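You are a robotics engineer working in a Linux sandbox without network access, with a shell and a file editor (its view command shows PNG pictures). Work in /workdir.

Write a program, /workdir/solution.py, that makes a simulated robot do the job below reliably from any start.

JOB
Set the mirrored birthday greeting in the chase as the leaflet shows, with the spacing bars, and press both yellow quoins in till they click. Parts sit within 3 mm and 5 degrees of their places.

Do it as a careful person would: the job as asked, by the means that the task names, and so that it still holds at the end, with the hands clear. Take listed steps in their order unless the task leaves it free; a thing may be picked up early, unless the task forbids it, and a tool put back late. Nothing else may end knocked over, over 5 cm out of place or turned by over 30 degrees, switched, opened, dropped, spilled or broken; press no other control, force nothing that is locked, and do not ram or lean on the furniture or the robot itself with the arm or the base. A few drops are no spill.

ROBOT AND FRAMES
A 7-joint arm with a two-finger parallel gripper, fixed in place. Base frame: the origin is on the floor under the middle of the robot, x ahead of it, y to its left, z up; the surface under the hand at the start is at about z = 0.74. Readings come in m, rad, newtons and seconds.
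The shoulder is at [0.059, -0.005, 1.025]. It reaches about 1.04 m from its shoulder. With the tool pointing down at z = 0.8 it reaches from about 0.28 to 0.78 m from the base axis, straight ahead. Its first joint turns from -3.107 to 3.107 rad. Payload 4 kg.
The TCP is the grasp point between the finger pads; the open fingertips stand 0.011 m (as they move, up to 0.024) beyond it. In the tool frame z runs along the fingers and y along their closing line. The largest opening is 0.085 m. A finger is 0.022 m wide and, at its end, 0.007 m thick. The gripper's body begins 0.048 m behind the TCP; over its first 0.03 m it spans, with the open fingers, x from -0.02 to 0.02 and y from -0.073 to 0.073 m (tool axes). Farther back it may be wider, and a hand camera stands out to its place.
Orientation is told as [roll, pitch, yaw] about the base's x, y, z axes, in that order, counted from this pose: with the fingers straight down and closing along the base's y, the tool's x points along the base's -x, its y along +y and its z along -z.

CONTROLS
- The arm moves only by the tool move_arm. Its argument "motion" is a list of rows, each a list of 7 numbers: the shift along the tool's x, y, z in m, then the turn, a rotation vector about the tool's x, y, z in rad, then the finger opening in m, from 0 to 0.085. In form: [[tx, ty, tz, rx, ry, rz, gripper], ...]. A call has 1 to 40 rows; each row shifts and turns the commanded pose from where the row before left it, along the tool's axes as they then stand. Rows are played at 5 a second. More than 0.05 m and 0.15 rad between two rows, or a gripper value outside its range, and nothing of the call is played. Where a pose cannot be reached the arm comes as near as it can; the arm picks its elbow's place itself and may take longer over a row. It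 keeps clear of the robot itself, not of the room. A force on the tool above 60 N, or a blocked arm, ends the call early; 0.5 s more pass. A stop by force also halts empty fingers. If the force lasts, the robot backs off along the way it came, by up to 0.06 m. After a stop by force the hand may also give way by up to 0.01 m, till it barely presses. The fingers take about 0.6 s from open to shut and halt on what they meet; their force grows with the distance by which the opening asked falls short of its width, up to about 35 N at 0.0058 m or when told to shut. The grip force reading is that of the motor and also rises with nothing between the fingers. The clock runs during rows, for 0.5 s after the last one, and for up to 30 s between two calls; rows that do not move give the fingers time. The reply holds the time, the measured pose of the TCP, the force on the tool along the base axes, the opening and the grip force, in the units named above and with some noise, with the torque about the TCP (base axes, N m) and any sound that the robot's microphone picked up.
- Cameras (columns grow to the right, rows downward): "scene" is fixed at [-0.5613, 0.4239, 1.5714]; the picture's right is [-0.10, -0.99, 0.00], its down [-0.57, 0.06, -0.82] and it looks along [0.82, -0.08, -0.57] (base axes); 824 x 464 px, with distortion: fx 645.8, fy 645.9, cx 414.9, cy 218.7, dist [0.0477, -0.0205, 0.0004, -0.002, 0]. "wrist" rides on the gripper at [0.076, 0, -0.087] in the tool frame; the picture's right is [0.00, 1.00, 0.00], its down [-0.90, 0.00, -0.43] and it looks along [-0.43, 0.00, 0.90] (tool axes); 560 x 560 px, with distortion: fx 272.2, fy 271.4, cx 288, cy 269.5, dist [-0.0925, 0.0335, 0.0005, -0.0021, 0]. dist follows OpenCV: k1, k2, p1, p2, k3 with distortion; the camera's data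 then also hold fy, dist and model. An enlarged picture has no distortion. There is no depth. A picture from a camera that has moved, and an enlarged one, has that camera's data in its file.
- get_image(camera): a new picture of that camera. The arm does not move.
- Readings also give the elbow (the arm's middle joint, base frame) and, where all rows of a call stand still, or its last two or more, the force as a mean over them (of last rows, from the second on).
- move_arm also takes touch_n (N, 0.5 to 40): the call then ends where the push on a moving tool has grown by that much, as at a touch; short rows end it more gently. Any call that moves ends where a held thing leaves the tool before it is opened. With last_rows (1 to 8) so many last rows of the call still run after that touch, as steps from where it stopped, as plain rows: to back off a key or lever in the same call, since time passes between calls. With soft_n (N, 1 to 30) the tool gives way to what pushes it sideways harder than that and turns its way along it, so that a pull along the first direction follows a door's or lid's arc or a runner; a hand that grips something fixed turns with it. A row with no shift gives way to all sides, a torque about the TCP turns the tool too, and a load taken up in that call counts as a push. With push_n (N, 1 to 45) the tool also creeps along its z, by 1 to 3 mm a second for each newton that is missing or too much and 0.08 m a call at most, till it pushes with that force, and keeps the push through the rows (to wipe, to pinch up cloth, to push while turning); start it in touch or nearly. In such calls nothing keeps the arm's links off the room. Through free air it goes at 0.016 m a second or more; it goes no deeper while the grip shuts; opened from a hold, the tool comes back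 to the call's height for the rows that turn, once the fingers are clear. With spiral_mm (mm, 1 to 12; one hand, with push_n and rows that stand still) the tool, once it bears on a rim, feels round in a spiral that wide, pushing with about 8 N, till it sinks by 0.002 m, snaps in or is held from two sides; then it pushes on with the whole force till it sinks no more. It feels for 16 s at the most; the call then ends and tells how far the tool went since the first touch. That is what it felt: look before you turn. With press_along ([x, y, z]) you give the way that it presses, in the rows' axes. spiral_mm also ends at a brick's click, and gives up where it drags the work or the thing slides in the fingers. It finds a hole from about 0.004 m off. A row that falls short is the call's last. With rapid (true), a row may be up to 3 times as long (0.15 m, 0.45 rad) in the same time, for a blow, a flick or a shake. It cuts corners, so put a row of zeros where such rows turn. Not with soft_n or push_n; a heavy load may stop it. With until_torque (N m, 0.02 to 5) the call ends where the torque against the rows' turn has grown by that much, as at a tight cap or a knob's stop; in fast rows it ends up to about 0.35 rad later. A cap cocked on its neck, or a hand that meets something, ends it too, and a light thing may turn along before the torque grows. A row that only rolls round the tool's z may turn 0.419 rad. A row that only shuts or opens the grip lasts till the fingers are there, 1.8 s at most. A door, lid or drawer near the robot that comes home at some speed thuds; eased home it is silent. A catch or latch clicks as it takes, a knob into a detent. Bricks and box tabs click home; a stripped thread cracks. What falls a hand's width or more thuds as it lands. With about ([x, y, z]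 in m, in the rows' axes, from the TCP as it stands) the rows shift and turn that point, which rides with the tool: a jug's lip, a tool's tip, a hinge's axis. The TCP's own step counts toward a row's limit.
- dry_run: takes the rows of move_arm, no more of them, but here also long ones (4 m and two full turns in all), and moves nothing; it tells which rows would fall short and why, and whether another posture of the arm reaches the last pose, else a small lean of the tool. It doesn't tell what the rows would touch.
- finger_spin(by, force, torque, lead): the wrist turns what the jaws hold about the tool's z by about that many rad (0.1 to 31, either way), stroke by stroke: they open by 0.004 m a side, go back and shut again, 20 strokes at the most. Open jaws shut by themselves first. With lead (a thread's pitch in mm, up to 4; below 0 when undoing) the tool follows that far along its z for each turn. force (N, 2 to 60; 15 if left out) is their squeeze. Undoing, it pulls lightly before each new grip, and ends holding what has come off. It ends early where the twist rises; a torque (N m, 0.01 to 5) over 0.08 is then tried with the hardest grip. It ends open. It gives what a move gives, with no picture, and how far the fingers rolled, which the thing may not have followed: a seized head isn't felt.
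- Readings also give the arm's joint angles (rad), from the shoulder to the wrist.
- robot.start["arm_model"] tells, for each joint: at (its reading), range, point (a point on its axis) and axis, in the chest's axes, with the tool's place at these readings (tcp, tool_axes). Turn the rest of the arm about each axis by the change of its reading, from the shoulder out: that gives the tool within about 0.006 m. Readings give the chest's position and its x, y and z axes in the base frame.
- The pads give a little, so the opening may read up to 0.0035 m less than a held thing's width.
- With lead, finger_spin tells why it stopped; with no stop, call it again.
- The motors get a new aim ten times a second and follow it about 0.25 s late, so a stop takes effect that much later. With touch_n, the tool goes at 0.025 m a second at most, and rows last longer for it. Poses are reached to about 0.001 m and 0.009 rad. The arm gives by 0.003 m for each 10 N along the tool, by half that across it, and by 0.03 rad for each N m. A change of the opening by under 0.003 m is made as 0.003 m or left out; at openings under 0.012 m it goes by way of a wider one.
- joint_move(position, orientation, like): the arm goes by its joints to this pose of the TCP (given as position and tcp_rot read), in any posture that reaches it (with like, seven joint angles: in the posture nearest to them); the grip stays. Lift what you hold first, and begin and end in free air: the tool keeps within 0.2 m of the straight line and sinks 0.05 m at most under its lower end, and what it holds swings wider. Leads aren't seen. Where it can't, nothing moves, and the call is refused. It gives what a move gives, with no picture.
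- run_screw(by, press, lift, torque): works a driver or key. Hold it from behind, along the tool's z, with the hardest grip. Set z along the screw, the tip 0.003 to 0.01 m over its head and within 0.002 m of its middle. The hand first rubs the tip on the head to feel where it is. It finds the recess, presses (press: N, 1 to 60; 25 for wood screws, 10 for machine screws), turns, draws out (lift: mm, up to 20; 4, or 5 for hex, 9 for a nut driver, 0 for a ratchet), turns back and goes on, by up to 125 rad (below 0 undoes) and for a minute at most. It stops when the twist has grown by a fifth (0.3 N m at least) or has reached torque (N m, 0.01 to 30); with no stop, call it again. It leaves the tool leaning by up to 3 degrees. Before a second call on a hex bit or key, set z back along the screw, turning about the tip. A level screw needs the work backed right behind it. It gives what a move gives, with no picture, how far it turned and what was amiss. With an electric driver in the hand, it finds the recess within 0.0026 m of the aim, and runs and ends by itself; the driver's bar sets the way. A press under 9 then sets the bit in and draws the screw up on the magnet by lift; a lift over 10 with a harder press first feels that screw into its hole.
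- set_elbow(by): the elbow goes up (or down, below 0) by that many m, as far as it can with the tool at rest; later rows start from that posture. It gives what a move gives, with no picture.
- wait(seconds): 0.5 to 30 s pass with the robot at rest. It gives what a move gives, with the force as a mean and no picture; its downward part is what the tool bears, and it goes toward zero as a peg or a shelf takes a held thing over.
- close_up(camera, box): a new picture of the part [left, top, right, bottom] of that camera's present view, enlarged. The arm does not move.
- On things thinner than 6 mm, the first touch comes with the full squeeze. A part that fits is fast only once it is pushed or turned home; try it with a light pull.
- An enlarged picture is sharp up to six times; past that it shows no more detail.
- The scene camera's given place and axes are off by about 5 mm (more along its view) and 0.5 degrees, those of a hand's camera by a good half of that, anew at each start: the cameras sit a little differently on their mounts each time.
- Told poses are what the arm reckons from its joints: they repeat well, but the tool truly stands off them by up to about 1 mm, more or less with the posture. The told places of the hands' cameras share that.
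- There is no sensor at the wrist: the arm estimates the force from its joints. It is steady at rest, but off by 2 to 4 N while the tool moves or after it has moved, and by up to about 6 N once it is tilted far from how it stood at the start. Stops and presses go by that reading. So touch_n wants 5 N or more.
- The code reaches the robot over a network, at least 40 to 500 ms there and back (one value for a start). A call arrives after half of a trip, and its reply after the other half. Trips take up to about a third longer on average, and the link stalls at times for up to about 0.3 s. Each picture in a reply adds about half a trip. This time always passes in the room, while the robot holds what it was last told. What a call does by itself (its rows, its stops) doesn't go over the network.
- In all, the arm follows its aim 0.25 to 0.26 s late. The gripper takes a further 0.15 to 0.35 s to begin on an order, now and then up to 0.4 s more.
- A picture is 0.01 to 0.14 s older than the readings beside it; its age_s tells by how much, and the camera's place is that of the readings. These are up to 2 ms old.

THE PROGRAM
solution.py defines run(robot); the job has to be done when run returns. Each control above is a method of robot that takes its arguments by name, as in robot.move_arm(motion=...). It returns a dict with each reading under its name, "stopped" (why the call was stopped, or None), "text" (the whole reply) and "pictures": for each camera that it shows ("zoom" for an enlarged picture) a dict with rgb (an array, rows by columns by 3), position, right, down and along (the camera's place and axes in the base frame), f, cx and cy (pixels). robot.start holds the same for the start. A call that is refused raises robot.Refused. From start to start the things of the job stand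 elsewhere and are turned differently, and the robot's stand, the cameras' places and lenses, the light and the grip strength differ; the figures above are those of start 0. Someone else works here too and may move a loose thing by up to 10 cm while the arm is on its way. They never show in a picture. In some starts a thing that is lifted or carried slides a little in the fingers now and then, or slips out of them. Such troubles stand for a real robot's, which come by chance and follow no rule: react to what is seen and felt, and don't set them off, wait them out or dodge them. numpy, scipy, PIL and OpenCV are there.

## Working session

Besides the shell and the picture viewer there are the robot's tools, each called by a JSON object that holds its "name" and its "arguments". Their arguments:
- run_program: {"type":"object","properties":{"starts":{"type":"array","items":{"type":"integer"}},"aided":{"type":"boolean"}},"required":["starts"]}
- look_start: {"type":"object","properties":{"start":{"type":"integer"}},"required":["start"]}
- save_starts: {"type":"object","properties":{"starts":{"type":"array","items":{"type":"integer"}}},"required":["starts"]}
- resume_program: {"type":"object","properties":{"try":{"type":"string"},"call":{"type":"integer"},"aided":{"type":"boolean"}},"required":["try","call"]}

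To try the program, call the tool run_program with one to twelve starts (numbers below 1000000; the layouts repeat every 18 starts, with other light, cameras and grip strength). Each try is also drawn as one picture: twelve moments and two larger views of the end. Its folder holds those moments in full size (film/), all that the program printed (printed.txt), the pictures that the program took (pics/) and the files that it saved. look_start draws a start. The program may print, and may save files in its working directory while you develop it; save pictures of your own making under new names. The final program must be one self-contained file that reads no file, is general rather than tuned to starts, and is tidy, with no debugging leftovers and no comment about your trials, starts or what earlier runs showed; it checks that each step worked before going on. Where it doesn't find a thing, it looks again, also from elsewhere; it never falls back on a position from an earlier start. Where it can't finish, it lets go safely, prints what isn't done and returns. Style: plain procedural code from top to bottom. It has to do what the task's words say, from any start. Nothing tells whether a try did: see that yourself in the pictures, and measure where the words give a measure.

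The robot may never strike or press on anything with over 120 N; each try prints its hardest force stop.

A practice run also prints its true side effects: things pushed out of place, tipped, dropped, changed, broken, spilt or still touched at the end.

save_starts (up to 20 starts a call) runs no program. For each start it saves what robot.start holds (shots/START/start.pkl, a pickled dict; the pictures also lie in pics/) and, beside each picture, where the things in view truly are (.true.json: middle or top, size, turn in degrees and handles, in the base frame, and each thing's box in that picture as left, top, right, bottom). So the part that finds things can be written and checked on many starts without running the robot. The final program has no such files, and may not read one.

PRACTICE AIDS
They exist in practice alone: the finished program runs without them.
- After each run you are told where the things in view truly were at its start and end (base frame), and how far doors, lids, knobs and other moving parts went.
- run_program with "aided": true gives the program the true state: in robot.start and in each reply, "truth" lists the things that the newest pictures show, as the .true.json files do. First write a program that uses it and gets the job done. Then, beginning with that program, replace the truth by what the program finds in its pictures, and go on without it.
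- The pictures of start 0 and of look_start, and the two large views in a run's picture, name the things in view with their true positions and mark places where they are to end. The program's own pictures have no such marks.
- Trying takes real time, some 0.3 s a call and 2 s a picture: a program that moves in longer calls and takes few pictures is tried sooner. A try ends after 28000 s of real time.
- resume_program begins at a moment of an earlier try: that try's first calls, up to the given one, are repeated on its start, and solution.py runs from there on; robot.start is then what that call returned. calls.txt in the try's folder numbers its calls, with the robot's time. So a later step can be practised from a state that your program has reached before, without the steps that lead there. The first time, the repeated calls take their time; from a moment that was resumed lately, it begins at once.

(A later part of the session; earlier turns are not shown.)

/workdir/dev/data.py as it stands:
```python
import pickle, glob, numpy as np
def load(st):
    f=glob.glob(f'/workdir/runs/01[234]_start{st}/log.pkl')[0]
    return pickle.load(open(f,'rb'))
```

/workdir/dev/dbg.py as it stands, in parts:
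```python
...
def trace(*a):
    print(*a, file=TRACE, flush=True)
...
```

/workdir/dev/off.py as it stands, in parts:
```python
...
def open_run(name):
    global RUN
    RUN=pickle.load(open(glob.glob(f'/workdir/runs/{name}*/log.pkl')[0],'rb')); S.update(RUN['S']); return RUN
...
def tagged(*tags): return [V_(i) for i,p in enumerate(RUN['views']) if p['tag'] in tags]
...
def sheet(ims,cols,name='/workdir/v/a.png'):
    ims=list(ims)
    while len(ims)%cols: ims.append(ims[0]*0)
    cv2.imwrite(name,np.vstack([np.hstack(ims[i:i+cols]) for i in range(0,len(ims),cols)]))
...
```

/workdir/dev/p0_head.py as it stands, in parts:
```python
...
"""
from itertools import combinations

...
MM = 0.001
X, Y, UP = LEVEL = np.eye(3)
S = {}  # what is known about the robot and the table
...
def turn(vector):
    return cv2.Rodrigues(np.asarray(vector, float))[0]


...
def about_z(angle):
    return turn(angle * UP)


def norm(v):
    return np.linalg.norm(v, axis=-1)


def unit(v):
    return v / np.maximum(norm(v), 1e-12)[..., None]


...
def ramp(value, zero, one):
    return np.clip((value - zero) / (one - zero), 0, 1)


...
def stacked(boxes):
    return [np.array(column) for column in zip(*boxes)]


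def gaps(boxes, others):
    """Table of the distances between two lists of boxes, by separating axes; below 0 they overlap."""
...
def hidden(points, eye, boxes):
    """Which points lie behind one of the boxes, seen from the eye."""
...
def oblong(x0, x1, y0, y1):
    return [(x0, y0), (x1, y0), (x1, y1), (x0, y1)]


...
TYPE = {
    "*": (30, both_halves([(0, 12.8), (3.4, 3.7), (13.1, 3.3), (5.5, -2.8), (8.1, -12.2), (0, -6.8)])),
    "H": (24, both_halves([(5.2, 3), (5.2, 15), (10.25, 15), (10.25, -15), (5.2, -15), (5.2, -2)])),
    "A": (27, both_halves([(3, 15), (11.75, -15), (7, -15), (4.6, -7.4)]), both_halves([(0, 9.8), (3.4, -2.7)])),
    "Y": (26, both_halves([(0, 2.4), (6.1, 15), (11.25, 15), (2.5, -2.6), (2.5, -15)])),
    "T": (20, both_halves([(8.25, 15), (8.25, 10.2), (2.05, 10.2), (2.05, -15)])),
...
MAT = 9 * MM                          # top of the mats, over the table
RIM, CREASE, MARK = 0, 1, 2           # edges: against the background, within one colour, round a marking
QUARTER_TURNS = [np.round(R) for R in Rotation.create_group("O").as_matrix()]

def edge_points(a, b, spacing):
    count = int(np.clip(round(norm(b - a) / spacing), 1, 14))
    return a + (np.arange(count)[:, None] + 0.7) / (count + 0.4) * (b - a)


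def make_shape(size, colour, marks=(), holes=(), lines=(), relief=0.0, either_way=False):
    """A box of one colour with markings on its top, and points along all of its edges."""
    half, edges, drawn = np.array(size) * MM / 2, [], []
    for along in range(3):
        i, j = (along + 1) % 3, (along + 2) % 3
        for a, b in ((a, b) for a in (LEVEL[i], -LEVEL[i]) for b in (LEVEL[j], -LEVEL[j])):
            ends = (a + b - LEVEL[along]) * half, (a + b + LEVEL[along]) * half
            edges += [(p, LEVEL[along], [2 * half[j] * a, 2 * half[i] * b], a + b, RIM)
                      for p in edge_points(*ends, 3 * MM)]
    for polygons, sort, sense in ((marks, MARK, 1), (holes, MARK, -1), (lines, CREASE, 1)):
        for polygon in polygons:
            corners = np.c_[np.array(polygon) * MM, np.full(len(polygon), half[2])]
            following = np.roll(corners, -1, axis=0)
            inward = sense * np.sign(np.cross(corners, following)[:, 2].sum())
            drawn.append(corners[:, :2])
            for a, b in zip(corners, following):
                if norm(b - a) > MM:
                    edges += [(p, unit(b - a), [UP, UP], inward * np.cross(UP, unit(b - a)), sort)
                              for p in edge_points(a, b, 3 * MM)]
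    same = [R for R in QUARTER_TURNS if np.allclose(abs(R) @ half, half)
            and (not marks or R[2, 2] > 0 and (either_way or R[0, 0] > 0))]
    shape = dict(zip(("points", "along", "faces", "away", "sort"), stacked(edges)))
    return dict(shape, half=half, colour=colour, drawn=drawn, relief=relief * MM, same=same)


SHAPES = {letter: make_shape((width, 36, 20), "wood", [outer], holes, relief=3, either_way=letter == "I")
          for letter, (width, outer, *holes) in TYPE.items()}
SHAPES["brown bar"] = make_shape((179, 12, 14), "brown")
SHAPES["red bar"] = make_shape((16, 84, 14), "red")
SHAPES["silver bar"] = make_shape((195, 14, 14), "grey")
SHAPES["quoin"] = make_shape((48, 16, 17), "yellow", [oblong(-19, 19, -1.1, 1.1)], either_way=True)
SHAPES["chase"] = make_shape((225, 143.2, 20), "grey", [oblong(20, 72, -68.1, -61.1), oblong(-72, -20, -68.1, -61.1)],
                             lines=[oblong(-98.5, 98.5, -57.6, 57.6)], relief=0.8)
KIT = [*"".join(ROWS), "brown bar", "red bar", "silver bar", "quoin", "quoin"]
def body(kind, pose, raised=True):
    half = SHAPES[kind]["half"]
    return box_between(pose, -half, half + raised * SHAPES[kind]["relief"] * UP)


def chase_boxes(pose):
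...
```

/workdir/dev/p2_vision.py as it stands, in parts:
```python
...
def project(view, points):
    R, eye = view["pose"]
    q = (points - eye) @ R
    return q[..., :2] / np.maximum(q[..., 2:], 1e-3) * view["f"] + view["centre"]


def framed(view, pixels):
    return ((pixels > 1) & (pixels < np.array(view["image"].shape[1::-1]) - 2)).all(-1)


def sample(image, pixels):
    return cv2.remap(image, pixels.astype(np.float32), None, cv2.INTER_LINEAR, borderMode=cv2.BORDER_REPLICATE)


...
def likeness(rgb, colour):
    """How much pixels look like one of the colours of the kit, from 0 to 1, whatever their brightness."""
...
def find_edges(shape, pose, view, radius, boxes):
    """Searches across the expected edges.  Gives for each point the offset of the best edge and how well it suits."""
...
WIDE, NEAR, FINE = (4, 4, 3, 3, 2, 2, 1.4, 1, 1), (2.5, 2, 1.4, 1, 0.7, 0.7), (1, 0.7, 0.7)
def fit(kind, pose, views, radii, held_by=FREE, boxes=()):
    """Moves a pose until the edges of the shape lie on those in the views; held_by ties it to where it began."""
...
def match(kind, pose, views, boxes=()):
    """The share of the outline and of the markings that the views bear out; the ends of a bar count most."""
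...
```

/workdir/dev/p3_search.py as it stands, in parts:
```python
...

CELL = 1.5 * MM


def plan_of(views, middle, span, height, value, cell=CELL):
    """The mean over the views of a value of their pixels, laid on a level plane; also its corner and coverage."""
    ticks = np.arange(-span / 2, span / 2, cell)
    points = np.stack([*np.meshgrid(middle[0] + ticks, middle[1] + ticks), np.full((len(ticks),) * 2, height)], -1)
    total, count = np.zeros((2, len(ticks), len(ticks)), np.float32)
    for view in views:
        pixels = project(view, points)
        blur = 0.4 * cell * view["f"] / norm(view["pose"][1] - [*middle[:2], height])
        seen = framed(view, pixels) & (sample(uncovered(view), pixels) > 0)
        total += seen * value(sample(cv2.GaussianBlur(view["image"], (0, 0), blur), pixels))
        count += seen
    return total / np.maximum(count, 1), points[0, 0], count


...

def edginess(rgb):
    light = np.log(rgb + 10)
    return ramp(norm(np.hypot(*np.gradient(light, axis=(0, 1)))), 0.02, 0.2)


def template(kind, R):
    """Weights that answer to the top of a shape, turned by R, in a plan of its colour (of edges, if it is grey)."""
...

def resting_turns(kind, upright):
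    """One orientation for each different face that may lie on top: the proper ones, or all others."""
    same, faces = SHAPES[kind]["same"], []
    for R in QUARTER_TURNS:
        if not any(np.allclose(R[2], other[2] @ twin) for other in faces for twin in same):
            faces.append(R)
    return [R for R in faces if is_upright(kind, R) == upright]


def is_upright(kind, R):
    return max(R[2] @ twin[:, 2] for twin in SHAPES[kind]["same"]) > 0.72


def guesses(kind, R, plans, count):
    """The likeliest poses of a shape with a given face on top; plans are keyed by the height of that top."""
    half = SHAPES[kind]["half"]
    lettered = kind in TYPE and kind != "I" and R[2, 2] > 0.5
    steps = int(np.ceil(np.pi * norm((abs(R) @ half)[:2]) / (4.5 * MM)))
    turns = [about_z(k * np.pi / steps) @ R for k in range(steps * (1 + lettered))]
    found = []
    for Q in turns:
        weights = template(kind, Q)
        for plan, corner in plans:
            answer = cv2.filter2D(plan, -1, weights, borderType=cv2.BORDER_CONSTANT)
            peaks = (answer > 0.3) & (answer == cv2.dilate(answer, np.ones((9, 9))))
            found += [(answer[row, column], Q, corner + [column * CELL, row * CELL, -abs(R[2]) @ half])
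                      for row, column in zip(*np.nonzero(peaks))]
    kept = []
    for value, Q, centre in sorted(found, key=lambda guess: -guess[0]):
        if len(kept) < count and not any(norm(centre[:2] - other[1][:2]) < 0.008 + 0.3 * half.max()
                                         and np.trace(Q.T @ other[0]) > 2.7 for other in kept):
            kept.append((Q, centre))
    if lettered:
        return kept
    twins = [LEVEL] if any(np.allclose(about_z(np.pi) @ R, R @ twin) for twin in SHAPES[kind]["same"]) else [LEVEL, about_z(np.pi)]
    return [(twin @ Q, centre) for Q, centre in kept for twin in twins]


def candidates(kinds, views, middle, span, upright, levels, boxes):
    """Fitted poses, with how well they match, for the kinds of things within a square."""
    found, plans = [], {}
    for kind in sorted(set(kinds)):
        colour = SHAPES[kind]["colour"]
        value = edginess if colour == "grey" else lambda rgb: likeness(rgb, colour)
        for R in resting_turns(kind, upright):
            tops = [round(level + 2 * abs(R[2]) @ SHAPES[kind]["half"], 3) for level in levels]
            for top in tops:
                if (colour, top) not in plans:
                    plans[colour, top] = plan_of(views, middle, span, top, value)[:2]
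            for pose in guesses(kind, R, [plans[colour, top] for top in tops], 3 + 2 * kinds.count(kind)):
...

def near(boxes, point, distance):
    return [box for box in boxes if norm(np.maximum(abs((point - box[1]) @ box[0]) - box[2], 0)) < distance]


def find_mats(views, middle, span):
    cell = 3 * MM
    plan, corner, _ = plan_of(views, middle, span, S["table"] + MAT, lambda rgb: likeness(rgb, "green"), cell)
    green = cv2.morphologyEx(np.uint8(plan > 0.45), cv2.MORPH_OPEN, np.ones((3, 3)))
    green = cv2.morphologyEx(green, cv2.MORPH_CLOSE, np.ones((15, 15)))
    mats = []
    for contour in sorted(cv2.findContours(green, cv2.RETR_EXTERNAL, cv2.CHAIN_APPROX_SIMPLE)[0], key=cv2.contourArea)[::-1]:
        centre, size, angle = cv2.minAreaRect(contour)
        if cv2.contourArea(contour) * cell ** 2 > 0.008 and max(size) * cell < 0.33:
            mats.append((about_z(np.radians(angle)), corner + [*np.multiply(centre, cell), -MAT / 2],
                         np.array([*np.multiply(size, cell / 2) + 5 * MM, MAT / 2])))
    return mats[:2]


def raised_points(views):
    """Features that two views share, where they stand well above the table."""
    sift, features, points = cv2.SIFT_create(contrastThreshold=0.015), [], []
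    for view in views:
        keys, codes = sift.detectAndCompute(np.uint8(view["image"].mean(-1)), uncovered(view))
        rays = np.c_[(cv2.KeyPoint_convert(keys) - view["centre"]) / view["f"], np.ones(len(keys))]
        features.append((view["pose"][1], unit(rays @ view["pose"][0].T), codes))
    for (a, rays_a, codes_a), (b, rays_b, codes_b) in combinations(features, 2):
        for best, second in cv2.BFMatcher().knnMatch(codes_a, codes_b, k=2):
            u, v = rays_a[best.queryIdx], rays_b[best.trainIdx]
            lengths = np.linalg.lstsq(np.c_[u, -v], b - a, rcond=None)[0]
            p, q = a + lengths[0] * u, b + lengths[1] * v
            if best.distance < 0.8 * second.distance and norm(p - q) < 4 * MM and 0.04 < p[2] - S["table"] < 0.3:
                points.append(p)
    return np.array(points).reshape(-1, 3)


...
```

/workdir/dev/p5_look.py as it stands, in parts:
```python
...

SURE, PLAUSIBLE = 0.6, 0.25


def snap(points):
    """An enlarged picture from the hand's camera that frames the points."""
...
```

```bash
cd /workdir/dev; cat > t8.py <<'EOF'
exec(open('/workdir/dev/off.py').read())
open_run('015'); P=RUN['extra']['places']
from scipy.optimize import minimize
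def resid(k,pose,vs):
    out={}
    for v in vs:
        f=find_edges(SHAPES[k],pose,v,.8*MM,[])
        pts,ac,off,mer,sort=f
        loc=(pts-pose[1])@pose[0]
        for p,a,o,m,s in zip(loc,ac@pose[0],off,mer,sort):
            if m<.5: continue
            key=('mark-top' if p[2]>SHAPES[k]['half'][2]+1e-4 else 'mark-base') if s==MARK else ('rim' if s==RIM else 'crease')+('-top' if p[2]>SHAPES[k]['half'][2]-1e-5 else '-bot' if p[2]<-SHAPES[k]['half'][2]+1e-5 else '-vert')
            out.setdefault(key,[]).append(o*1e3)
    return out
for i,k in ((1,'D'),(3,'P')):
    vs=tagged(f'P{i}',f'P{i}x'); c=P[i]['pose']
    for Hh,rel in ((20,3),(20.5,2.5),(21,2),(21.5,1.5)):
        w,outer,*holes=TYPE[k]; SHAPES[k]=make_shape((w,36,Hh),'wood',[outer],holes,relief=rel)
        best=max(((match(k,p,vs),p) for p in (fit(k,(c[0]@Q,c[1]),vs,WIDE+FINE) for Q in QUARTER_TURNS if abs(Q[1,1])>.5)),key=lambda x:x[0])
        print(k,len(vs),Hh,round(best[0],3),best[1][0][2],round(best[1][1][2]*1e3-w/2,2),{a:(round(np.median(b),2),len(b)) for a,b in resid(k,best[1],vs).items()})
idx=[6,9,10,12,13,14,15,16,17,18,19]
for Hh,rel in ((20,3),(20.5,2.5),(21,2)):
    acc={}
    for i in idx:
        k=P[i]['kind']; w,outer,*holes=TYPE[k]; vs=tagged(f'P{i}')
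        SHAPES[k]=make_shape((w,36,Hh),'wood',[outer],holes,relief=rel,either_way=k=='I')
        for a,b in resid(k,fit(k,P[i]['pose'],vs,WIDE+FINE),vs).items(): acc.setdefault(a,[]).extend(b)
    print(Hh,{a:(round(np.median(b),2),len(b)) for a,b in acc.items()})
EOF
python3 t8.py | sed 's/np.float64//g'
```

```text
D 4 20 0.638 [-1.    0.01 -0.02] 737.81 {'rim-bot': ((0.03), 79), 'rim-top': ((0.04), 71), 'crease-bot': ((0.96), 31), 'rim-vert': ((-0.62), 50), 'crease-top': ((0.56), 37), 'crease-vert': ((0.43), 21)}
D 4 20.5 0.674 [-1.    0.01 -0.03] 737.1 {'rim-bot': ((-0.0), 62), 'rim-top': ((0.0), 70), 'crease-bot': ((0.5), 31), 'rim-vert': ((-0.32), 45), 'crease-top': ((0.23), 38), 'crease-vert': ((0.06), 21)}
D 4 21 0.672 [ 1.   -0.01 -0.03] 736.64 {'rim-bot': ((-0.15), 60), 'rim-top': ((-0.05), 70), 'crease-bot': ((-0.0), 31), 'rim-vert': ((-0.29), 45), 'crease-top': ((0.09), 37), 'crease-vert': ((-0.01), 21)}
D 4 21.5 0.638 [ 1.   -0.   -0.05] 736.44 {'rim-bot': ((-0.31), 57), 'rim-top': ((-0.22), 70), 'crease-bot': ((-0.21), 31), 'rim-vert': ((-0.16), 43), 'crease-top': ((-0.29), 36), 'crease-vert': ((-0.01), 21)}
P 4 20 0.662 [ 0.02  0.01 -1.  ] 744.74 {'rim-top': ((0.35), 55), 'crease-bot': ((-0.02), 69), 'rim-bot': ((0.07), 76), 'rim-vert': ((-0.04), 46), 'crease-vert': ((-0.04), 18)}
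P 4 20.5 0.655 [ 0.04  0.01 -1.  ] 744.52 {'rim-top': ((0.5), 62), 'crease-bot': ((0.03), 69), 'rim-bot': ((0.1), 76), 'rim-vert': ((-0.06), 46), 'crease-vert': ((-0.2), 17)}
P 4 21 0.661 [-1.    0.01 -0.04] 744.27 {'crease-top': ((-0.22), 33), 'rim-bot': ((0.2), 76), 'rim-top': ((0.14), 56), 'rim-vert': ((0.04), 54), 'crease-vert': ((-0.06), 21), 'crease-bot': ((0.08), 31)}
P 4 21.5 0.685 [ 1.   -0.02 -0.05] 744.16 {'rim-top': ((0.02), 55), 'crease-top': ((-0.41), 35), 'rim-bot': ((0.05), 76), 'rim-vert': ((0.07), 54), 'crease-vert': ((-0.14), 21), 'crease-bot': ((-0.12), 31)}
20 {'crease-top': ((-0.19), 348), 'rim-bot': ((0.08), 376), 'rim-top': ((0.05), 455), 'rim-vert': ((-0.14), 306), 'mark-base': ((0.09), 367), 'mark-top': ((0.11), 490), 'crease-vert': ((-0.02), 101)}
20.5 {'crease-top': ((-0.14), 358), 'rim-bot': ((0.03), 372), 'rim-top': ((-0.01), 457), 'rim-vert': ((-0.15), 306), 'mark-base': ((0.06), 362), 'mark-top': ((0.02), 486), 'crease-vert': ((-0.02), 101)}
21 {'crease-top': ((-0.08), 359), 'rim-bot': ((-0.02), 371), 'rim-top': ((-0.09), 458), 'rim-vert': ((-0.15), 306), 'mark-base': ((0.01), 369), 'mark-top': ((-0.05), 483), 'crease-vert': ((-0.03), 98)}
```

```bash
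cd /workdir/dev; sed -i "s/((1,'D'),(3,'P'))/((1,'P'),(3,'D'))/" t8.py; python3 t8.py | sed 's/np.float64//g' | head -8
```

```text
P 4 20 0.818 [-0.01 -0.01 -1.  ] 740.73 {'rim-bot': ((0.03), 83), 'rim-top': ((0.14), 62), 'crease-bot': ((-0.05), 69), 'rim-vert': ((-0.1), 54), 'crease-vert': ((0.11), 20)}
P 4 20.5 0.832 [-0.   -0.01 -1.  ] 740.57 {'rim-bot': ((0.01), 83), 'rim-top': ((0.01), 61), 'crease-bot': ((-0.02), 69), 'rim-vert': ((-0.1), 53), 'crease-vert': ((0.13), 20)}
P 4 21 0.828 [ 0.   -0.01 -1.  ] 740.46 {'rim-bot': ((-0.04), 83), 'rim-top': ((-0.07), 59), 'crease-bot': ((-0.01), 69), 'rim-vert': ((-0.08), 53), 'crease-vert': ((0.08), 19)}
P 4 21.5 0.82 [ 0.01 -0.01 -1.  ] 740.31 {'rim-bot': ((-0.06), 83), 'rim-top': ((-0.11), 55), 'crease-bot': ((0.01), 69), 'rim-vert': ((-0.07), 53), 'crease-vert': ((0.09), 20)}
D 4 20 0.67 [-1.    0.01 -0.03] 740.58 {'crease-top': ((0.18), 36), 'rim-bot': ((0.21), 80), 'rim-top': ((0.38), 59), 'rim-vert': ((-0.15), 55), 'crease-vert': ((0.09), 21), 'crease-bot': ((0.53), 32)}
D 4 20.5 0.73 [-1.    0.01 -0.01] 740.46 {'crease-top': ((0.05), 34), 'rim-bot': ((0.14), 80), 'rim-top': ((0.14), 55), 'rim-vert': ((-0.14), 56), 'crease-vert': ((0.04), 21), 'crease-bot': ((0.19), 32)}
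D 4 21 0.771 [-1.    0.01 -0.  ] 740.31 {'crease-top': ((-0.1), 36), 'rim-bot': ((0.05), 80), 'rim-top': ((-0.05), 53), 'rim-vert': ((-0.05), 56), 'crease-vert': ((0.0), 21), 'crease-bot': ((0.07), 32)}
D 4 21.5 0.756 [-1.  0.  0.] 740.24 {'crease-top': ((-0.17), 34), 'rim-bot': ((-0.09), 80), 'rim-top': ((-0.11), 50), 'rim-vert': ((-0.04), 56), 'crease-vert': ((-0.02), 21), 'crease-bot': ((-0.21), 32)}
```

```bash
cd /workdir/dev; python3 - <<'EOF'
s=open('p0_head.py').read()
s=s.replace('''make_shape((width, 36, 20), "wood", [outer], holes, relief=3,''','''make_shape((width, 36, 21), "wood", [outer], holes, relief=2,''')
old=s[s.index('    same = [R for R in QUARTER_TURNS'):s.index('SHAPES = {letter')]
new='''    same = [R for R in QUARTER_TURNS if np.allclose(abs(R) @ half, half)
            and (not marks or R[2, 2] > 0 and (either_way or R[0, 0] > 0))]
    turns = []
    for R in QUARTER_TURNS:
        if not any(np.allclose(R @ twin, other) for twin in same for other in turns):
            turns.append(R)
    stamp = cv2.fillPoly(np.zeros((256, 256), np.float32), [np.int32(16 * on_stamp(corners)) for corners in drawn], 1, shift=4)
    shape = dict(zip(("points", "along", "faces", "away", "sort"), stacked(edges)))
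    shape.update(zip(("spots", "normals"), face_spots(half)))
    return dict(shape, half=half, colour=colour, drawn=drawn, relief=relief * MM, same=same, turns=turns,
                stamp=cv2.GaussianBlur(stamp, (0, 0), 2))


'''
s=s.replace(old,new)
s=s.replace('''def make_shape(size''','''def face_spots(half):
    """Points spread over the six faces of a box, and the normals there."""
    ticks = [np.linspace(MM - h, h - MM, int(np.clip(h / MM, 4, 18))) for h in half]
    spots, normals = [], []
    for axis, side in product(range(3), (-1, 1)):
        spots += product(*ticks[:axis], [side * half[axis]], *ticks[axis + 1:])
        normals += [side * LEVEL[axis]] * (len(spots) - len(normals))
    return np.array(spots), np.array(normals)


def on_stamp(points):
    return 128 + 5 * points[..., :2] / MM


def make_shape(size''')
s=s.replace('from itertools import combinations','from itertools import combinations, product')
open('p0_head.py','w').write(s)

s=open('p2_vision.py').read()
s+='''

def misfit(kind, pose, views, boxes=()):
    """The share of the faces in view that lack the shape's colour, or that have it where the marking should be."""
    shape, (R, centre), wrong, total = SHAPES[kind], pose, 0.0, 1e-9
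    for view in views:
        rays = unit((view["pose"][1] - centre) @ R - shape["spots"])
        facing = (rays * shape["normals"]).sum(-1)
        points = shape["spots"] @ R.T + centre
        pixels = project(view, points)
        shown = (facing > 0.2) & framed(view, pixels)
        if shown.any() and (boxes or view["hand"]):
            shown[shown] = ~hidden(points[shown], view["pose"][1], [*boxes, *view["hand"]])
        if shown.any():
            up_to_relief = np.array([0, 0.5, 1])[:, None, None] * shape["relief"] * rays[shown] / np.maximum(rays[shown, 2:], 0.2)
            marked = sample(shape["stamp"], on_stamp(shape["spots"][shown] + up_to_relief)).max(0) * (shape["normals"][shown, 2] > 0)
            own = ramp(likeness(sample(view["image"], pixels[None, shown]), shape["colour"])[0], 0.1, 0.5)
            weight = facing[shown] * (2 * marked - 1) ** 2
            wrong += weight @ abs(own + marked - 1)
            total += weight.sum()
    return wrong / total
'''
open('p2_vision.py','w').write(s)

s=open('p3_search.py').read()
a=s.index('def plan_of'); b=s.index('def edginess')
s=s[:a]+'''def plan_of(views, middle, span, height, value, cell=CELL, known=()):
    """The mean over the views of a value of their pixels, laid on a level plane, and the corner of that plan."""
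    ticks = np.arange(-span / 2, span / 2, cell)
    points = np.stack([*np.meshgrid(middle[0] + ticks, middle[1] + ticks), np.full((len(ticks),) * 2, height)], -1)
    total, count = np.zeros((2, len(ticks), len(ticks)), np.float32)
    for view in views:
        pixels = project(view, points)
        blur = 0.4 * cell * view["f"] / norm(view["pose"][1] - [*middle[:2], height])
        seen = framed(view, pixels) & (sample(uncovered(view, view["hand"]), pixels) > 0)
        values = value(sample(cv2.GaussianBlur(view["image"], (0, 0), blur), pixels))
        total += seen * values * sample(uncovered(view, known), pixels)
        count += seen
    return total / np.maximum(count, 1), points[0, 0]


def corners_of(box):
    return box[1] + np.array(list(product((-1, 1), repeat=3))) * box[2] @ box[0].T


def uncovered(view, boxes):
    mask = np.ones(view["image"].shape[:2], np.uint8)
    for box in boxes:
        cv2.fillConvexPoly(mask, cv2.convexHull(np.int32(np.clip(project(view, corners_of(box)), -3000, 3000))), 0)
    return mask


'''+s[b:]
a=s.index('def resting_turns'); b=s.index('def near(')
s=s[:a]+'''def is_upright(kind, R):
    return max(R[2] @ twin[:, 2] for twin in SHAPES[kind]["same"]) > 0.72


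def bottom(box):
    return box[1][2] - abs(box[0][2]) @ box[2]


def ways_to_lie(kinds):
    """Kinds and orientations whose tops look different from above."""
    ways = {}
    for kind in sorted(set(kinds)):
        shape = SHAPES[kind]
        for R in shape["turns"]:
            size = np.round(abs(R) @ shape["half"] / (3.5 * MM))
            marked = bool(shape["drawn"]) and R[2, 2] > 0.5
            ways.setdefault((kind,) if marked else (shape["colour"], *sorted(size[:2]), size[2]), (kind, R))
    return ways.values()


def guesses(kinds, views, middle, span, levels, known):
    """Rough poses for these kinds of things in a square, the likeliest first; known boxes are left out."""
    found, plans = [], {}
    for kind, R in ways_to_lie(kinds):
        colour, half = SHAPES[kind]["colour"], abs(R) @ SHAPES[kind]["half"]
        value = edginess if colour == "grey" else lambda rgb: likeness(rgb, colour)
        tops = {round((level + 2 * half[2]) / 0.003) * 0.003 for level in levels if half[2] < 0.03}
        for top in tops - {top for known_colour, top in plans if known_colour == colour}:
            plans[colour, top] = plan_of(views, middle, span, top, value, known=known)
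        layers = [plans[colour, top] for top in tops if cv2.blur(plans[colour, top][0], (7, 7)).max() > 0.25]
        steps = int(np.ceil(np.pi * norm(half[:2]) / (4.5 * MM)))
        for step in range(steps * (1 + (kind in TYPE and R[2, 2] > 0.5)) * bool(layers)):
            Q = about_z(step * np.pi / steps) @ R
            weights = template(kind, Q)
            for plan, corner in layers:
                answer = cv2.filter2D(plan, -1, weights, borderType=cv2.BORDER_CONSTANT)
                peaks = (answer > 0.3) & (answer == cv2.dilate(answer, np.ones((9, 9))))
                found += [(answer[row, column], kind, (Q, corner + [column * CELL, row * CELL, -half[2]]))
                          for row, column in zip(*np.nonzero(peaks))]
    return [guess[1:] for guess in sorted(found, key=lambda guess: -guess[0])]


def appraised(kind, pose, views, radii, boxes):
    """A thing fitted to the views, with its merit from 0 to 1; lying the right way up is the likelier case."""
    boxes = near(boxes, pose[1], SHAPES[kind]["half"].max() + 0.03)
    pose = fit(kind, pose, views, radii, boxes=boxes)
    merit = match(kind, pose, views, boxes) * ramp(misfit(kind, pose, views, boxes), 0.55, 0.0)
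    merit *= 1.0 if is_upright(kind, pose[0]) else 0.93 if pose[0][2, 2] > -0.7 else 0.85
    return {"kind": kind, "pose": pose, "merit": merit * ramp(bottom(body(kind, pose)) - S["table"], -0.012, -0.004)}


def best_of(things):
    return max(things, key=lambda thing: thing["merit"])


def reconsidered(thing, kinds, views, boxes):
    """The best reading of a box that was found: of all the kinds, and their turns, that would about fill it."""
    (R, centre), shape = thing["pose"], SHAPES[thing["kind"]]
    close = near(boxes, centre, shape["half"].max() + 0.03)
    readings = [(kind, (R @ Q, centre)) for kind in sorted(set(kinds)) if SHAPES[kind]["colour"] == shape["colour"]
                for Q in SHAPES[kind]["turns"] if abs(abs(Q) @ SHAPES[kind]["half"] - shape["half"]).max() < 2.8 * MM]
    readings.sort(key=lambda reading: misfit(*reading, views, close) + 0.01 * norm(
        (abs(R.T @ reading[1][0]) @ SHAPES[reading[0]]["half"] - shape["half"]) / MM))
    return best_of([thing] + [appraised(kind, pose, views, NEAR, boxes) for kind, pose in readings[:4]])


def identified(kind, pose, kinds, views, boxes):
    """The best thing near a rough pose; where a level one does not convince, tilted ones are tried."""
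    thing = reconsidered(appraised(kind, pose, views, WIDE, boxes), kinds, views, boxes)
    if thing["merit"] > SURE or kind == "chase":
        return thing
    R, centre = pose
    lever = abs(R[2]) @ SHAPES[kind]["half"] * UP
    tilts = [turn(side * R[:, axis] * min(0.42, 0.009 / norm(SHAPES[kind]["half"] - SHAPES[kind]["half"] * LEVEL[axis])))
             for axis in np.argsort(abs(R[2]))[:2] for side in (-1, 1)]
    tilted = best_of([appraised(kind, (Q @ R, centre + lever - Q @ lever), views, WIDE, boxes) for Q in tilts])
    return reconsidered(best_of([thing, reconsidered(tilted, kinds, views, boxes)]), kinds, views, boxes)


def bodies(things):
    return [body(thing["kind"], thing["pose"]) for thing in things]


def overlaps(kind, pose, boxes, depth=3 * MM):
    return bool(boxes) and gaps([body(kind, pose, False)], boxes).min() < -depth


def search(kinds, views, middle, span, levels, boxes, known):
    """Things of these kinds in a square, apart from the known ones; boxes are what else stands there."""
    found, tried = [], []
    for kind, pose in guesses(kinds, views, middle, span, levels, known):
        sure = known + bodies(thing for thing in found if thing["merit"] > SURE)
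        size = SHAPES[kind]["half"].max()
        nearby = [(other, R) for other, (R, centre) in tried
                  if norm((centre - pose[1])[:2]) < size and SHAPES[other]["colour"] == SHAPES[kind]["colour"]]
        if len(nearby) > 3 or any(other == kind and np.trace(R.T @ pose[0]) > 2.85 for other, R in nearby):
            continue
        if len(tried) < 12 + 150 * span and not overlaps(kind, pose, sure + boxes, 7 * MM):
            tried.append((kind, pose))
            found.append(identified(kind, pose, kinds, views, sure + boxes))
    return found


def without_clashes(things, boxes):
    """The plausible things, the best first, but for those that would stand inside a better one or a box."""
    kept = []
    for thing in sorted(things, key=lambda thing: -thing["merit"]):
        if thing["merit"] > PLAUSIBLE and not overlaps(thing["kind"], thing["pose"], boxes + bodies(kept), 4 * MM):
            kept.append(thing)
    return kept


'''+s[b:]
s=s.replace('CELL = 1.5 * MM\n','CELL = 1.5 * MM\nSURE, PLAUSIBLE = 0.55, 0.2  # merits of a fit\n')
s=s.replace('plan, corner, _ = plan_of','plan, corner = plan_of').replace('uncovered(view))','uncovered(view, view["hand"]))')
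open('p3_search.py','w').write(s)
s=open('p5_look.py').read()
s=s.replace('SURE, PLAUSIBLE = 0.6, 0.25\n\n\n','')
open('p5_look.py','w').write(s)
EOF
cat > t7.py <<'EOF'
exec(open('/workdir/dev/off.py').read())
open_run('015'); P=RUN['extra']['places']; ims=[]
for i,c in enumerate(P):
    vs=tagged(f'P{i}',f'P{i}x'); t0=time.time()
    F=without_clashes(search(KIT,vs,c['pose'][1],.12 if 'bar' not in c['kind'] else .25,[.74,.749],chase_boxes(S['chase']),[]),[])
    print(i,c['kind'],'%.1fs'%(time.time()-t0),[(t['kind'],round(float(t['merit']),2),round(float(misfit(t['kind'],t['pose'],vs)),2),round(float(t['pose'][0][2,2]),2),round(float(norm(t['pose'][1]-c['pose'][1]))*1e3)) for t in F])
EOF
python3 t7.py
```

```text
0 brown bar 6.0s [('brown bar', 0.79, 0.0, 0.99, 1), ('silver bar', 0.34, 0.17, 0.99, 87)]
1 P 7.6s [('P', 0.74, 0.0, 0.01, 2)]
2 quoin 4.9s [('quoin', 0.32, 0.2, 1.0, 7), ('I', 0.26, 0.28, 0.99, 75)]
3 Y 8.7s [('I', 0.6, 0.0, -0.0, 8), ('I', 0.56, 0.08, 0.01, 5)]
4 red bar 8.5s [('red bar', 0.85, 0.02, 1.0, 1), ('silver bar', 0.41, 0.0, 1.0, 116), ('silver bar', 0.36, 0.18, -0.99, 79), ('brown bar', 0.34, 0.22, -0.43, 140), ('I', 0.32, 0.16, 0.86, 130), ('I', 0.2, 0.32, 0.45, 165)]
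5 * 18.9s [('I', 0.31, 0.18, -0.92, 9)]
6 R 4.9s [('R', 0.76, 0.02, 1.0, 2)]
7 quoin 7.1s [('quoin', 0.72, 0.05, 1.0, 1), ('I', 0.56, 0.03, -0.91, 75)]
8 silver bar 9.5s [('quoin', 0.9, 0.02, 1.0, 101), ('red bar', 0.74, 0.05, -1.0, 92), ('brown bar', 0.64, 0.05, 0.99, 85), ('I', 0.48, 0.18, 0.93, 130), ('I', 0.28, 0.24, 0.93, 137), ('silver bar', 0.27, 0.26, -0.99, 1)]
9 P 8.8s [('P', 0.88, 0.02, 1.0, 1), ('I', 0.33, 0.14, 0.95, 73), ('I', 0.21, 0.18, 0.47, 49)]
10 T 8.1s [('T', 0.89, 0.01, 1.0, 1), ('I', 0.23, 0.28, -0.9, 75)]
11 * 12.9s [('*', 0.84, 0.02, 1.0, 1)]
12 Y 6.8s [('I', 0.86, 0.03, 1.0, 61), ('Y', 0.84, 0.03, 1.0, 1), ('I', 0.51, 0.05, -0.31, 63)]
13 Y 8.3s [('Y', 0.87, 0.02, 1.0, 1), ('P', 0.26, 0.15, 0.92, 82), ('I', 0.26, 0.12, -0.96, 55)]
14 I 7.8s [('Y', 0.88, 0.01, 1.0, 61), ('I', 0.86, 0.03, 1.0, 1), ('I', 0.36, 0.16, -0.57, 74)]
15 H 6.3s [('H', 0.87, 0.01, 1.0, 1), ('I', 0.56, 0.0, -0.26, 72), ('I', 0.49, 0.0, -0.45, 56)]
16 A 8.1s [('A', 0.83, 0.03, 1.0, 1), ('B', 0.46, 0.18, -0.55, 59)]
17 A 7.0s [('A', 0.83, 0.02, 1.0, 1), ('T', 0.61, 0.05, -0.17, 76)]
18 B 5.8s [('B', 0.74, 0.03, 1.0, 1)]
19 H 5.5s [('H', 0.8, 0.01, 1.0, 1)]
20 P 8.1s [('I', 0.61, 0.0, 0.11, 79), ('*', 0.44, 0.0, -0.09, 62), ('I', 0.39, 0.06, -0.13, 68), ('P', 0.31, 0.08, -0.14, 65), ('I', 0.29, 0.01, -0.09, 48)]
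```

```bash
cd /workdir/dev; cat > t9.py <<'EOF'
exec(open('/workdir/dev/off.py').read())
open_run('015'); P=RUN['extra']['places']; ims=[]
vs=tagged('P8'); pose=fit('silver bar',P[8]['pose'],vs,WIDE+FINE)
def strip(v,pose,sc=8):
    xs=np.arange(-112,112,1/sc)*MM; ys=np.arange(-20,20,1/sc)*MM
    R=pose[0]; x=R[:,0]; y=np.cross(UP,x)
    pts=pose[1]+.007*UP+xs[None,:,None]*x+ys[:,None,None]*y
    im=np.uint8(sample(v['image'],project(v,pts)))[...,::-1].copy()
    for a in (-97.5,97.5):
        for b in (-7,7): cv2.circle(im,(int((a+112)*sc),int((b+20)*sc)),2,(0,0,255),-1)
    return im
ims=[strip(v,pose) for v in vs]
sheet(ims,1)
EOF
python3 t9.py
```

```text
(no output)
```

View /workdir/v/a.png

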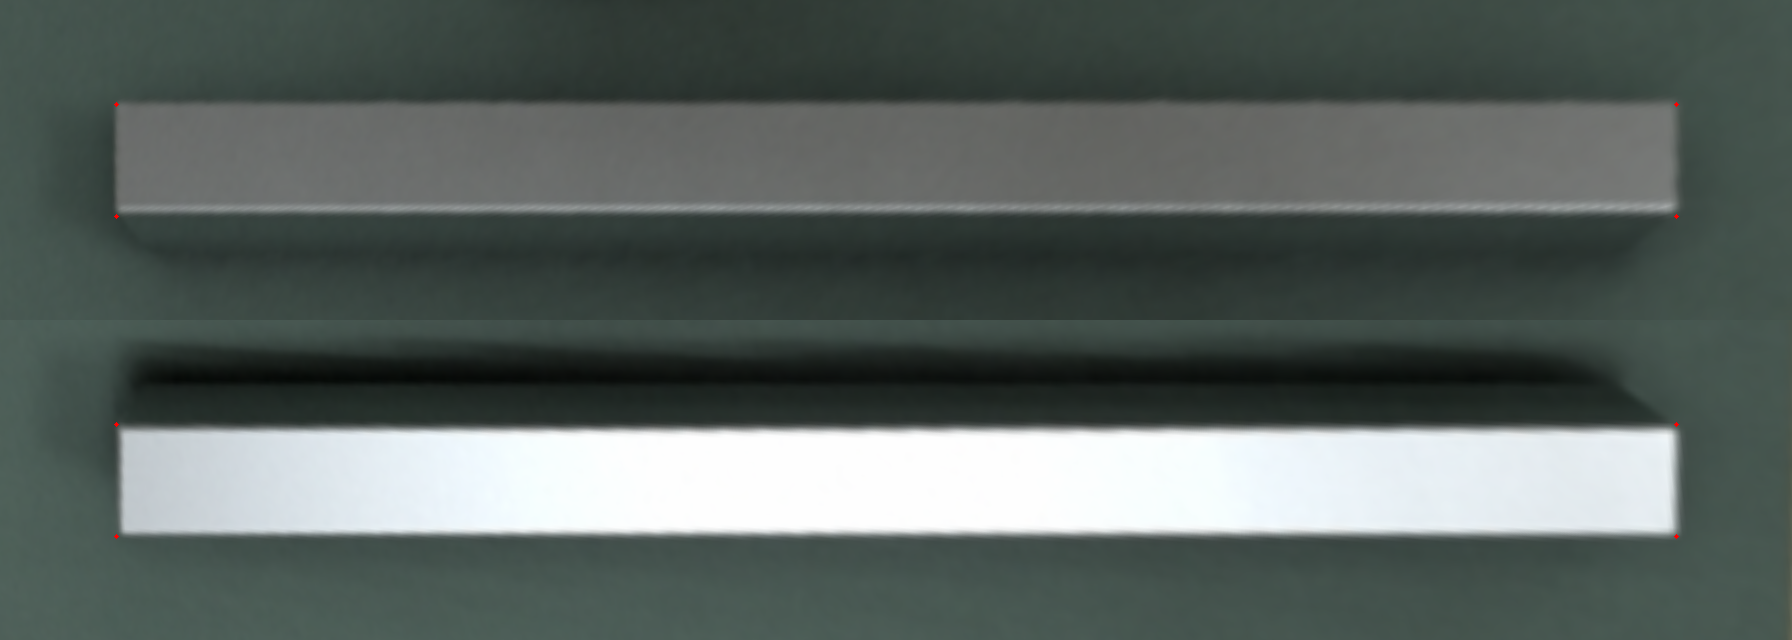

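```bash
cd /workdir/dev; python3 - <<'EOF'
s=open('p0_head.py').read()
a=s.index('def face_spots'); b=s.index('SHAPES = {letter')
s=s[:a]+'''def box_edges(half):
    edges = []
    for along in range(3):
        i, j = (along + 1) % 3, (along + 2) % 3
        for a, b in product((LEVEL[i], -LEVEL[i]), (LEVEL[j], -LEVEL[j])):
            ends = (a + b - LEVEL[along]) * half, (a + b + LEVEL[along]) * half
            edges += [(p, LEVEL[along], [2 * half[j] * a, 2 * half[i] * b], a + b, RIM) for p in edge_points(*ends)]
    return edges


def top_edges(polygon, height, sort, outward):
    corners = np.c_[polygon, np.full(len(polygon), height)]
    following = np.roll(corners, -1, axis=0)
    sense = (-1 if outward else 1) * np.sign(np.cross(corners, following)[:, 2].sum())
    return [(p, unit(b - a), [UP, UP], sense * np.cross(UP, unit(b - a)), sort)
            for a, b in zip(corners, following) if norm(b - a) > MM for p in edge_points(a, b)]


def face_spots(half, faces):
    """Points spread over faces of a box, and the normals there."""
    ticks = [np.linspace(MM - h, h - MM, int(np.clip(h / MM, 4, 18))) for h in half]
    return stacked((spot, side * LEVEL[axis]) for axis, side in faces
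                   for spot in product(*ticks[:axis], [side * half[axis]], *ticks[axis + 1:]))


def on_stamp(points):
    return 128 + 5 * points[..., :2] / MM


def make_shape(size, colour, marks=(), holes=(), lines=(), relief=0.0, either_way=False, shiny=False):
    """A box of one colour with markings on its top.  A shiny one shows its top only: its sides mirror the table."""
    half = np.array(size) * MM / 2
    marks, holes, lines = ([np.array(polygon) * MM for polygon in polygons] for polygons in (marks, holes, lines))
    edges = top_edges(oblong(-1, 1, -1, 1) * half[:2], half[2], TOP, True) if shiny else box_edges(half)
    for polygons, sort, outward in ((marks, MARK, False), (holes, MARK, True), (lines, CREASE, False)):
        edges += [edge for polygon in polygons for edge in top_edges(polygon, half[2], sort, outward)]
    same = [R for R in QUARTER_TURNS if np.allclose(abs(R) @ half, half)
            and (R[2, 2] > 0 or not (marks or shiny)) and (R[0, 0] > 0 or not marks or either_way)]
    turns = [LEVEL]
    for R in [] if shiny or lines else QUARTER_TURNS:
        if not any(np.allclose(R @ twin, other) for twin in same for other in turns):
            turns.append(R)
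    stamp = np.zeros((256, 256), np.float32)
    cv2.fillPoly(stamp, [np.int32(16 * on_stamp(polygon)) for polygon in marks + holes], 1, shift=4)
    shape = dict(zip(("points", "along", "faces", "away", "sort"), stacked(edges)))
    shape.update(zip(("spots", "normals"), face_spots(half, [(2, 1)] if shiny else product(range(3), (-1, 1)))))
    return dict(shape, half=half, colour=colour, drawn=marks + holes + lines, relief=relief * MM, same=same,
                turns=turns, stamp=cv2.GaussianBlur(stamp, (0, 0), 2))


'''+s[b:]
s=s.replace('''def edge_points(a, b, spacing):
    count = int(np.clip(round(norm(b - a) / spacing), 1, 14))''','''def edge_points(a, b):
    count = int(np.clip(round(norm(b - a) / (3 * MM)), 1, 14))''')
s=s.replace('RIM, CREASE, MARK = 0, 1, 2           # edges: against the background, within one colour, round a marking',
 'RIM, CREASE, MARK, TOP = range(4)     # edges: against the background, within one colour, round a marking, of a top')
s=s.replace('make_shape((195, 14, 14), "grey")','make_shape((195, 14, 14), "grey", shiny=True)')
open('p0_head.py','w').write(s)

s=open('p3_search.py').read()
a=s.index('def guesses'); b=s.index('def appraised')
s=s[:a]+'''@lru_cache(maxsize=None)
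def templates(kind, index):
    """The templates of a shape that lies in one of its ways, all round the compass."""
    R = SHAPES[kind]["turns"][index]
    steps = int(np.ceil(np.pi * norm((abs(R) @ SHAPES[kind]["half"])[:2]) / (4.5 * MM)))
    turns = [about_z(step * np.pi / steps) @ R for step in range(steps * (1 + (kind in TYPE and index == 0)))]
    return [(Q, template(kind, Q)) for Q in turns]


def colour_plan(colour, views, middle, span, height, known):
    """A plan of a colour, its corner, and where it holds patches broad enough to be a part."""
    value = edginess if colour == "grey" else lambda rgb: likeness(rgb, colour)
    plan, corner = plan_of(views, middle, span, height, value, known=known)
    patches = cv2.morphologyEx(np.uint8(plan > 0.45), cv2.MORPH_CLOSE, np.ones((7, 7)))
    patches = cv2.erode(patches, cv2.getStructuringElement(cv2.MORPH_ELLIPSE, (7, 7) if colour == "wood" else (5, 5)))
    return plan, corner, (cv2.dilate(patches, np.ones((9, 9))) > 0) | (colour == "grey")


def guesses(kinds, views, middle, span, levels, known):
    """Rough poses for these kinds of things in a square, the likeliest first; known boxes are left out."""
    found, plans = [], {}
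    for kind, index in ways_to_lie(kinds):
        colour, height = SHAPES[kind]["colour"], abs(SHAPES[kind]["turns"][index][2]) @ SHAPES[kind]["half"]
        for top in {round((level + 2 * height) / 0.003) * 0.003 for level in levels if height < 0.03}:
            if (colour, top) not in plans:
                plans[colour, top] = colour_plan(colour, views, middle, span, top, known)
            plan, corner, patches = plans[colour, top]
            for R, weights in templates(kind, index) if patches.any() else ():
                answer = cv2.filter2D(plan, -1, weights, borderType=cv2.BORDER_CONSTANT)
                peaks = patches & (answer > 0.3) & (answer == cv2.dilate(answer, np.ones((9, 9))))
                found += [(answer[row, column], kind, (R, corner + [column * CELL, row * CELL, -height]))
                          for row, column in zip(*np.nonzero(peaks))]
    return [guess[1:] for guess in sorted(found, key=lambda guess: -guess[0])]


def in_view(kind, pose, views):
    """The share of a thing's corners that at least two of the views frame."""
    corners = corners_of(body(kind, pose))
    return (sum(framed(view, project(view, corners)) for view in views) >= min(2, len(views))).mean()


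'''+s[b:]
a=s.index('def ways_to_lie'); b=s.index('@lru_cache')
s=s[:a]+'''def ways_to_lie(kinds):
    """Kinds, with the index of a turn, whose tops look different from above."""
    ways = {}
    for kind in sorted(set(kinds)):
        shape = SHAPES[kind]
        for index, R in enumerate(shape["turns"]):
            size = np.round(abs(R) @ shape["half"] / (3.5 * MM))
            marked = bool(shape["drawn"]) and R[2, 2] > 0.5
            ways.setdefault((kind,) if marked else (shape["colour"], *sorted(size[:2]), size[2]), (kind, index))
    return ways.values()


'''+s[b:]
s=s.replace('''    return {"kind": kind, "pose": pose, "merit": merit * ramp(bottom(body(kind, pose)) - S["table"], -0.012, -0.004)}''',
'''    merit *= ramp(bottom(body(kind, pose)) - S["table"], -0.012, -0.004) * ramp(in_view(kind, pose, views), 0.2, 0.9)
    return {"kind": kind, "pose": pose, "merit": merit}''')
a=s.index('def search'); b=s.index('def without_clashes')
s=s[:a]+'''def search(kinds, views, middle, span, levels, fixtures, known):
    """Things of these kinds in a square, apart from the known ones; fixtures and known things are boxes."""
    found, tried = [], []
    for kind, pose in guesses(kinds, views, middle, span, levels, known):
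        nearby = [other for other in tried if SHAPES[other[0]]["colour"] == SHAPES[kind]["colour"]
                  and norm((other[1][1] - pose[1])[:2]) < SHAPES[kind]["half"].max()]
        alike = [other for other_kind, other in nearby if other_kind == kind]
        if len(nearby) > 5 or len(alike) > (1 if kind in TYPE else 3) or len(tried) > 12 + 150 * span or any(
                norm(centre - pose[1]) < 5 * MM and np.trace(R.T @ pose[0]) > 2.85 for R, centre in alike):
            continue
        sure = [thing for thing in found if thing["merit"] > SURE]
        boxes = fixtures + known + bodies(sure)
        if kinds.count(kind) > sum(thing["kind"] == kind for thing in sure) or kind in TYPE:
            if not overlaps(kind, pose, boxes, 7 * MM) and in_view(kind, pose, views) > 0.5:
                tried.append((kind, pose))
                found.append(identified(kind, pose, kinds, views, boxes))
    return found


'''+s[b:]
open('p3_search.py','w').write(s)
s=open('p0_head.py').read()
s=s.replace('from itertools import','from functools import lru_cache\nfrom itertools import')
open('p0_head.py','w').write(s)
s=open('t7.py').read()
s=s.replace("chase_boxes(S['chase']),[]),[])","chase_boxes(S['chase'])+S['mats'],[]),S['mats'])").replace("for i,c in","S['mats']=[find_mats(tagged(t),m[1],.54)[0] for t,m in zip('AB',S['mats'])]; print([m[2]*2 for m in S['mats']])\nfor i,c in")
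open('t7.py','w').write(s)
EOF
python3 t7.py
```

```text
[array([0.25, 0.24, 0.01]), array([0.25, 0.24, 0.01])]
0 brown bar 5.5s [('brown bar', 0.79, 0.0, 0.99, 1), ('silver bar', 0.44, 0.08, 1.0, 80)]
1 P 7.6s [('P', 0.74, 0.0, 0.01, 2)]
2 quoin 4.4s [('quoin', 0.88, 0.01, 1.0, 1)]
3 Y 5.7s [('I', 0.6, 0.0, -0.0, 8), ('I', 0.57, 0.07, 0.0, 5)]
4 red bar 5.5s [('red bar', 0.73, 0.02, 1.0, 1), ('silver bar', 0.34, 0.0, 1.0, 85), ('I', 0.25, 0.14, -0.43, 166)]
5 * 19.8s [('I', 0.31, 0.18, -0.92, 9)]
6 R 6.2s [('R', 0.76, 0.02, 1.0, 2)]
7 quoin 8.9s [('quoin', 0.72, 0.05, 1.0, 1)]
8 silver bar 3.1s [('silver bar', 0.86, 0.0, 1.0, 1), ('red bar', 0.74, 0.05, 1.0, 92), ('quoin', 0.7, 0.02, 1.0, 101), ('brown bar', 0.63, 0.07, 0.99, 85)]
9 P 10.5s [('P', 0.88, 0.02, 1.0, 1), ('T', 0.26, 0.24, -0.0, 48)]
10 T 9.1s [('T', 0.89, 0.01, 1.0, 1)]
11 * 19.5s [('I', 0.37, 0.16, -1.0, 9), ('I', 0.34, 0.17, -1.0, 9), ('T', 0.25, 0.24, -0.96, 55)]
12 Y 5.1s [('I', 0.86, 0.03, 1.0, 61), ('Y', 0.84, 0.03, 1.0, 1), ('I', 0.41, 0.06, -0.32, 63)]
13 Y 9.4s [('Y', 0.87, 0.02, 1.0, 1), ('A', 0.77, 0.03, 1.0, 61)]
14 I 10.1s [('I', 0.86, 0.03, 1.0, 1), ('T', 0.75, 0.03, 1.0, 72), ('Y', 0.54, 0.01, 1.0, 61)]
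15 H 8.2s [('H', 0.87, 0.01, 1.0, 1), ('I', 0.47, 0.0, -0.94, 62), ('I', 0.28, 0.09, -0.34, 58)]
16 A 6.7s [('A', 0.83, 0.03, 1.0, 1), ('I', 0.33, 0.17, 0.85, 54)]
17 A 7.0s [('A', 0.83, 0.02, 1.0, 1)]
18 B 4.2s [('B', 0.74, 0.03, 1.0, 1)]
19 H 5.7s [('H', 0.8, 0.01, 1.0, 1)]
20 P 8.4s [('I', 0.29, 0.01, -0.09, 48)]
```

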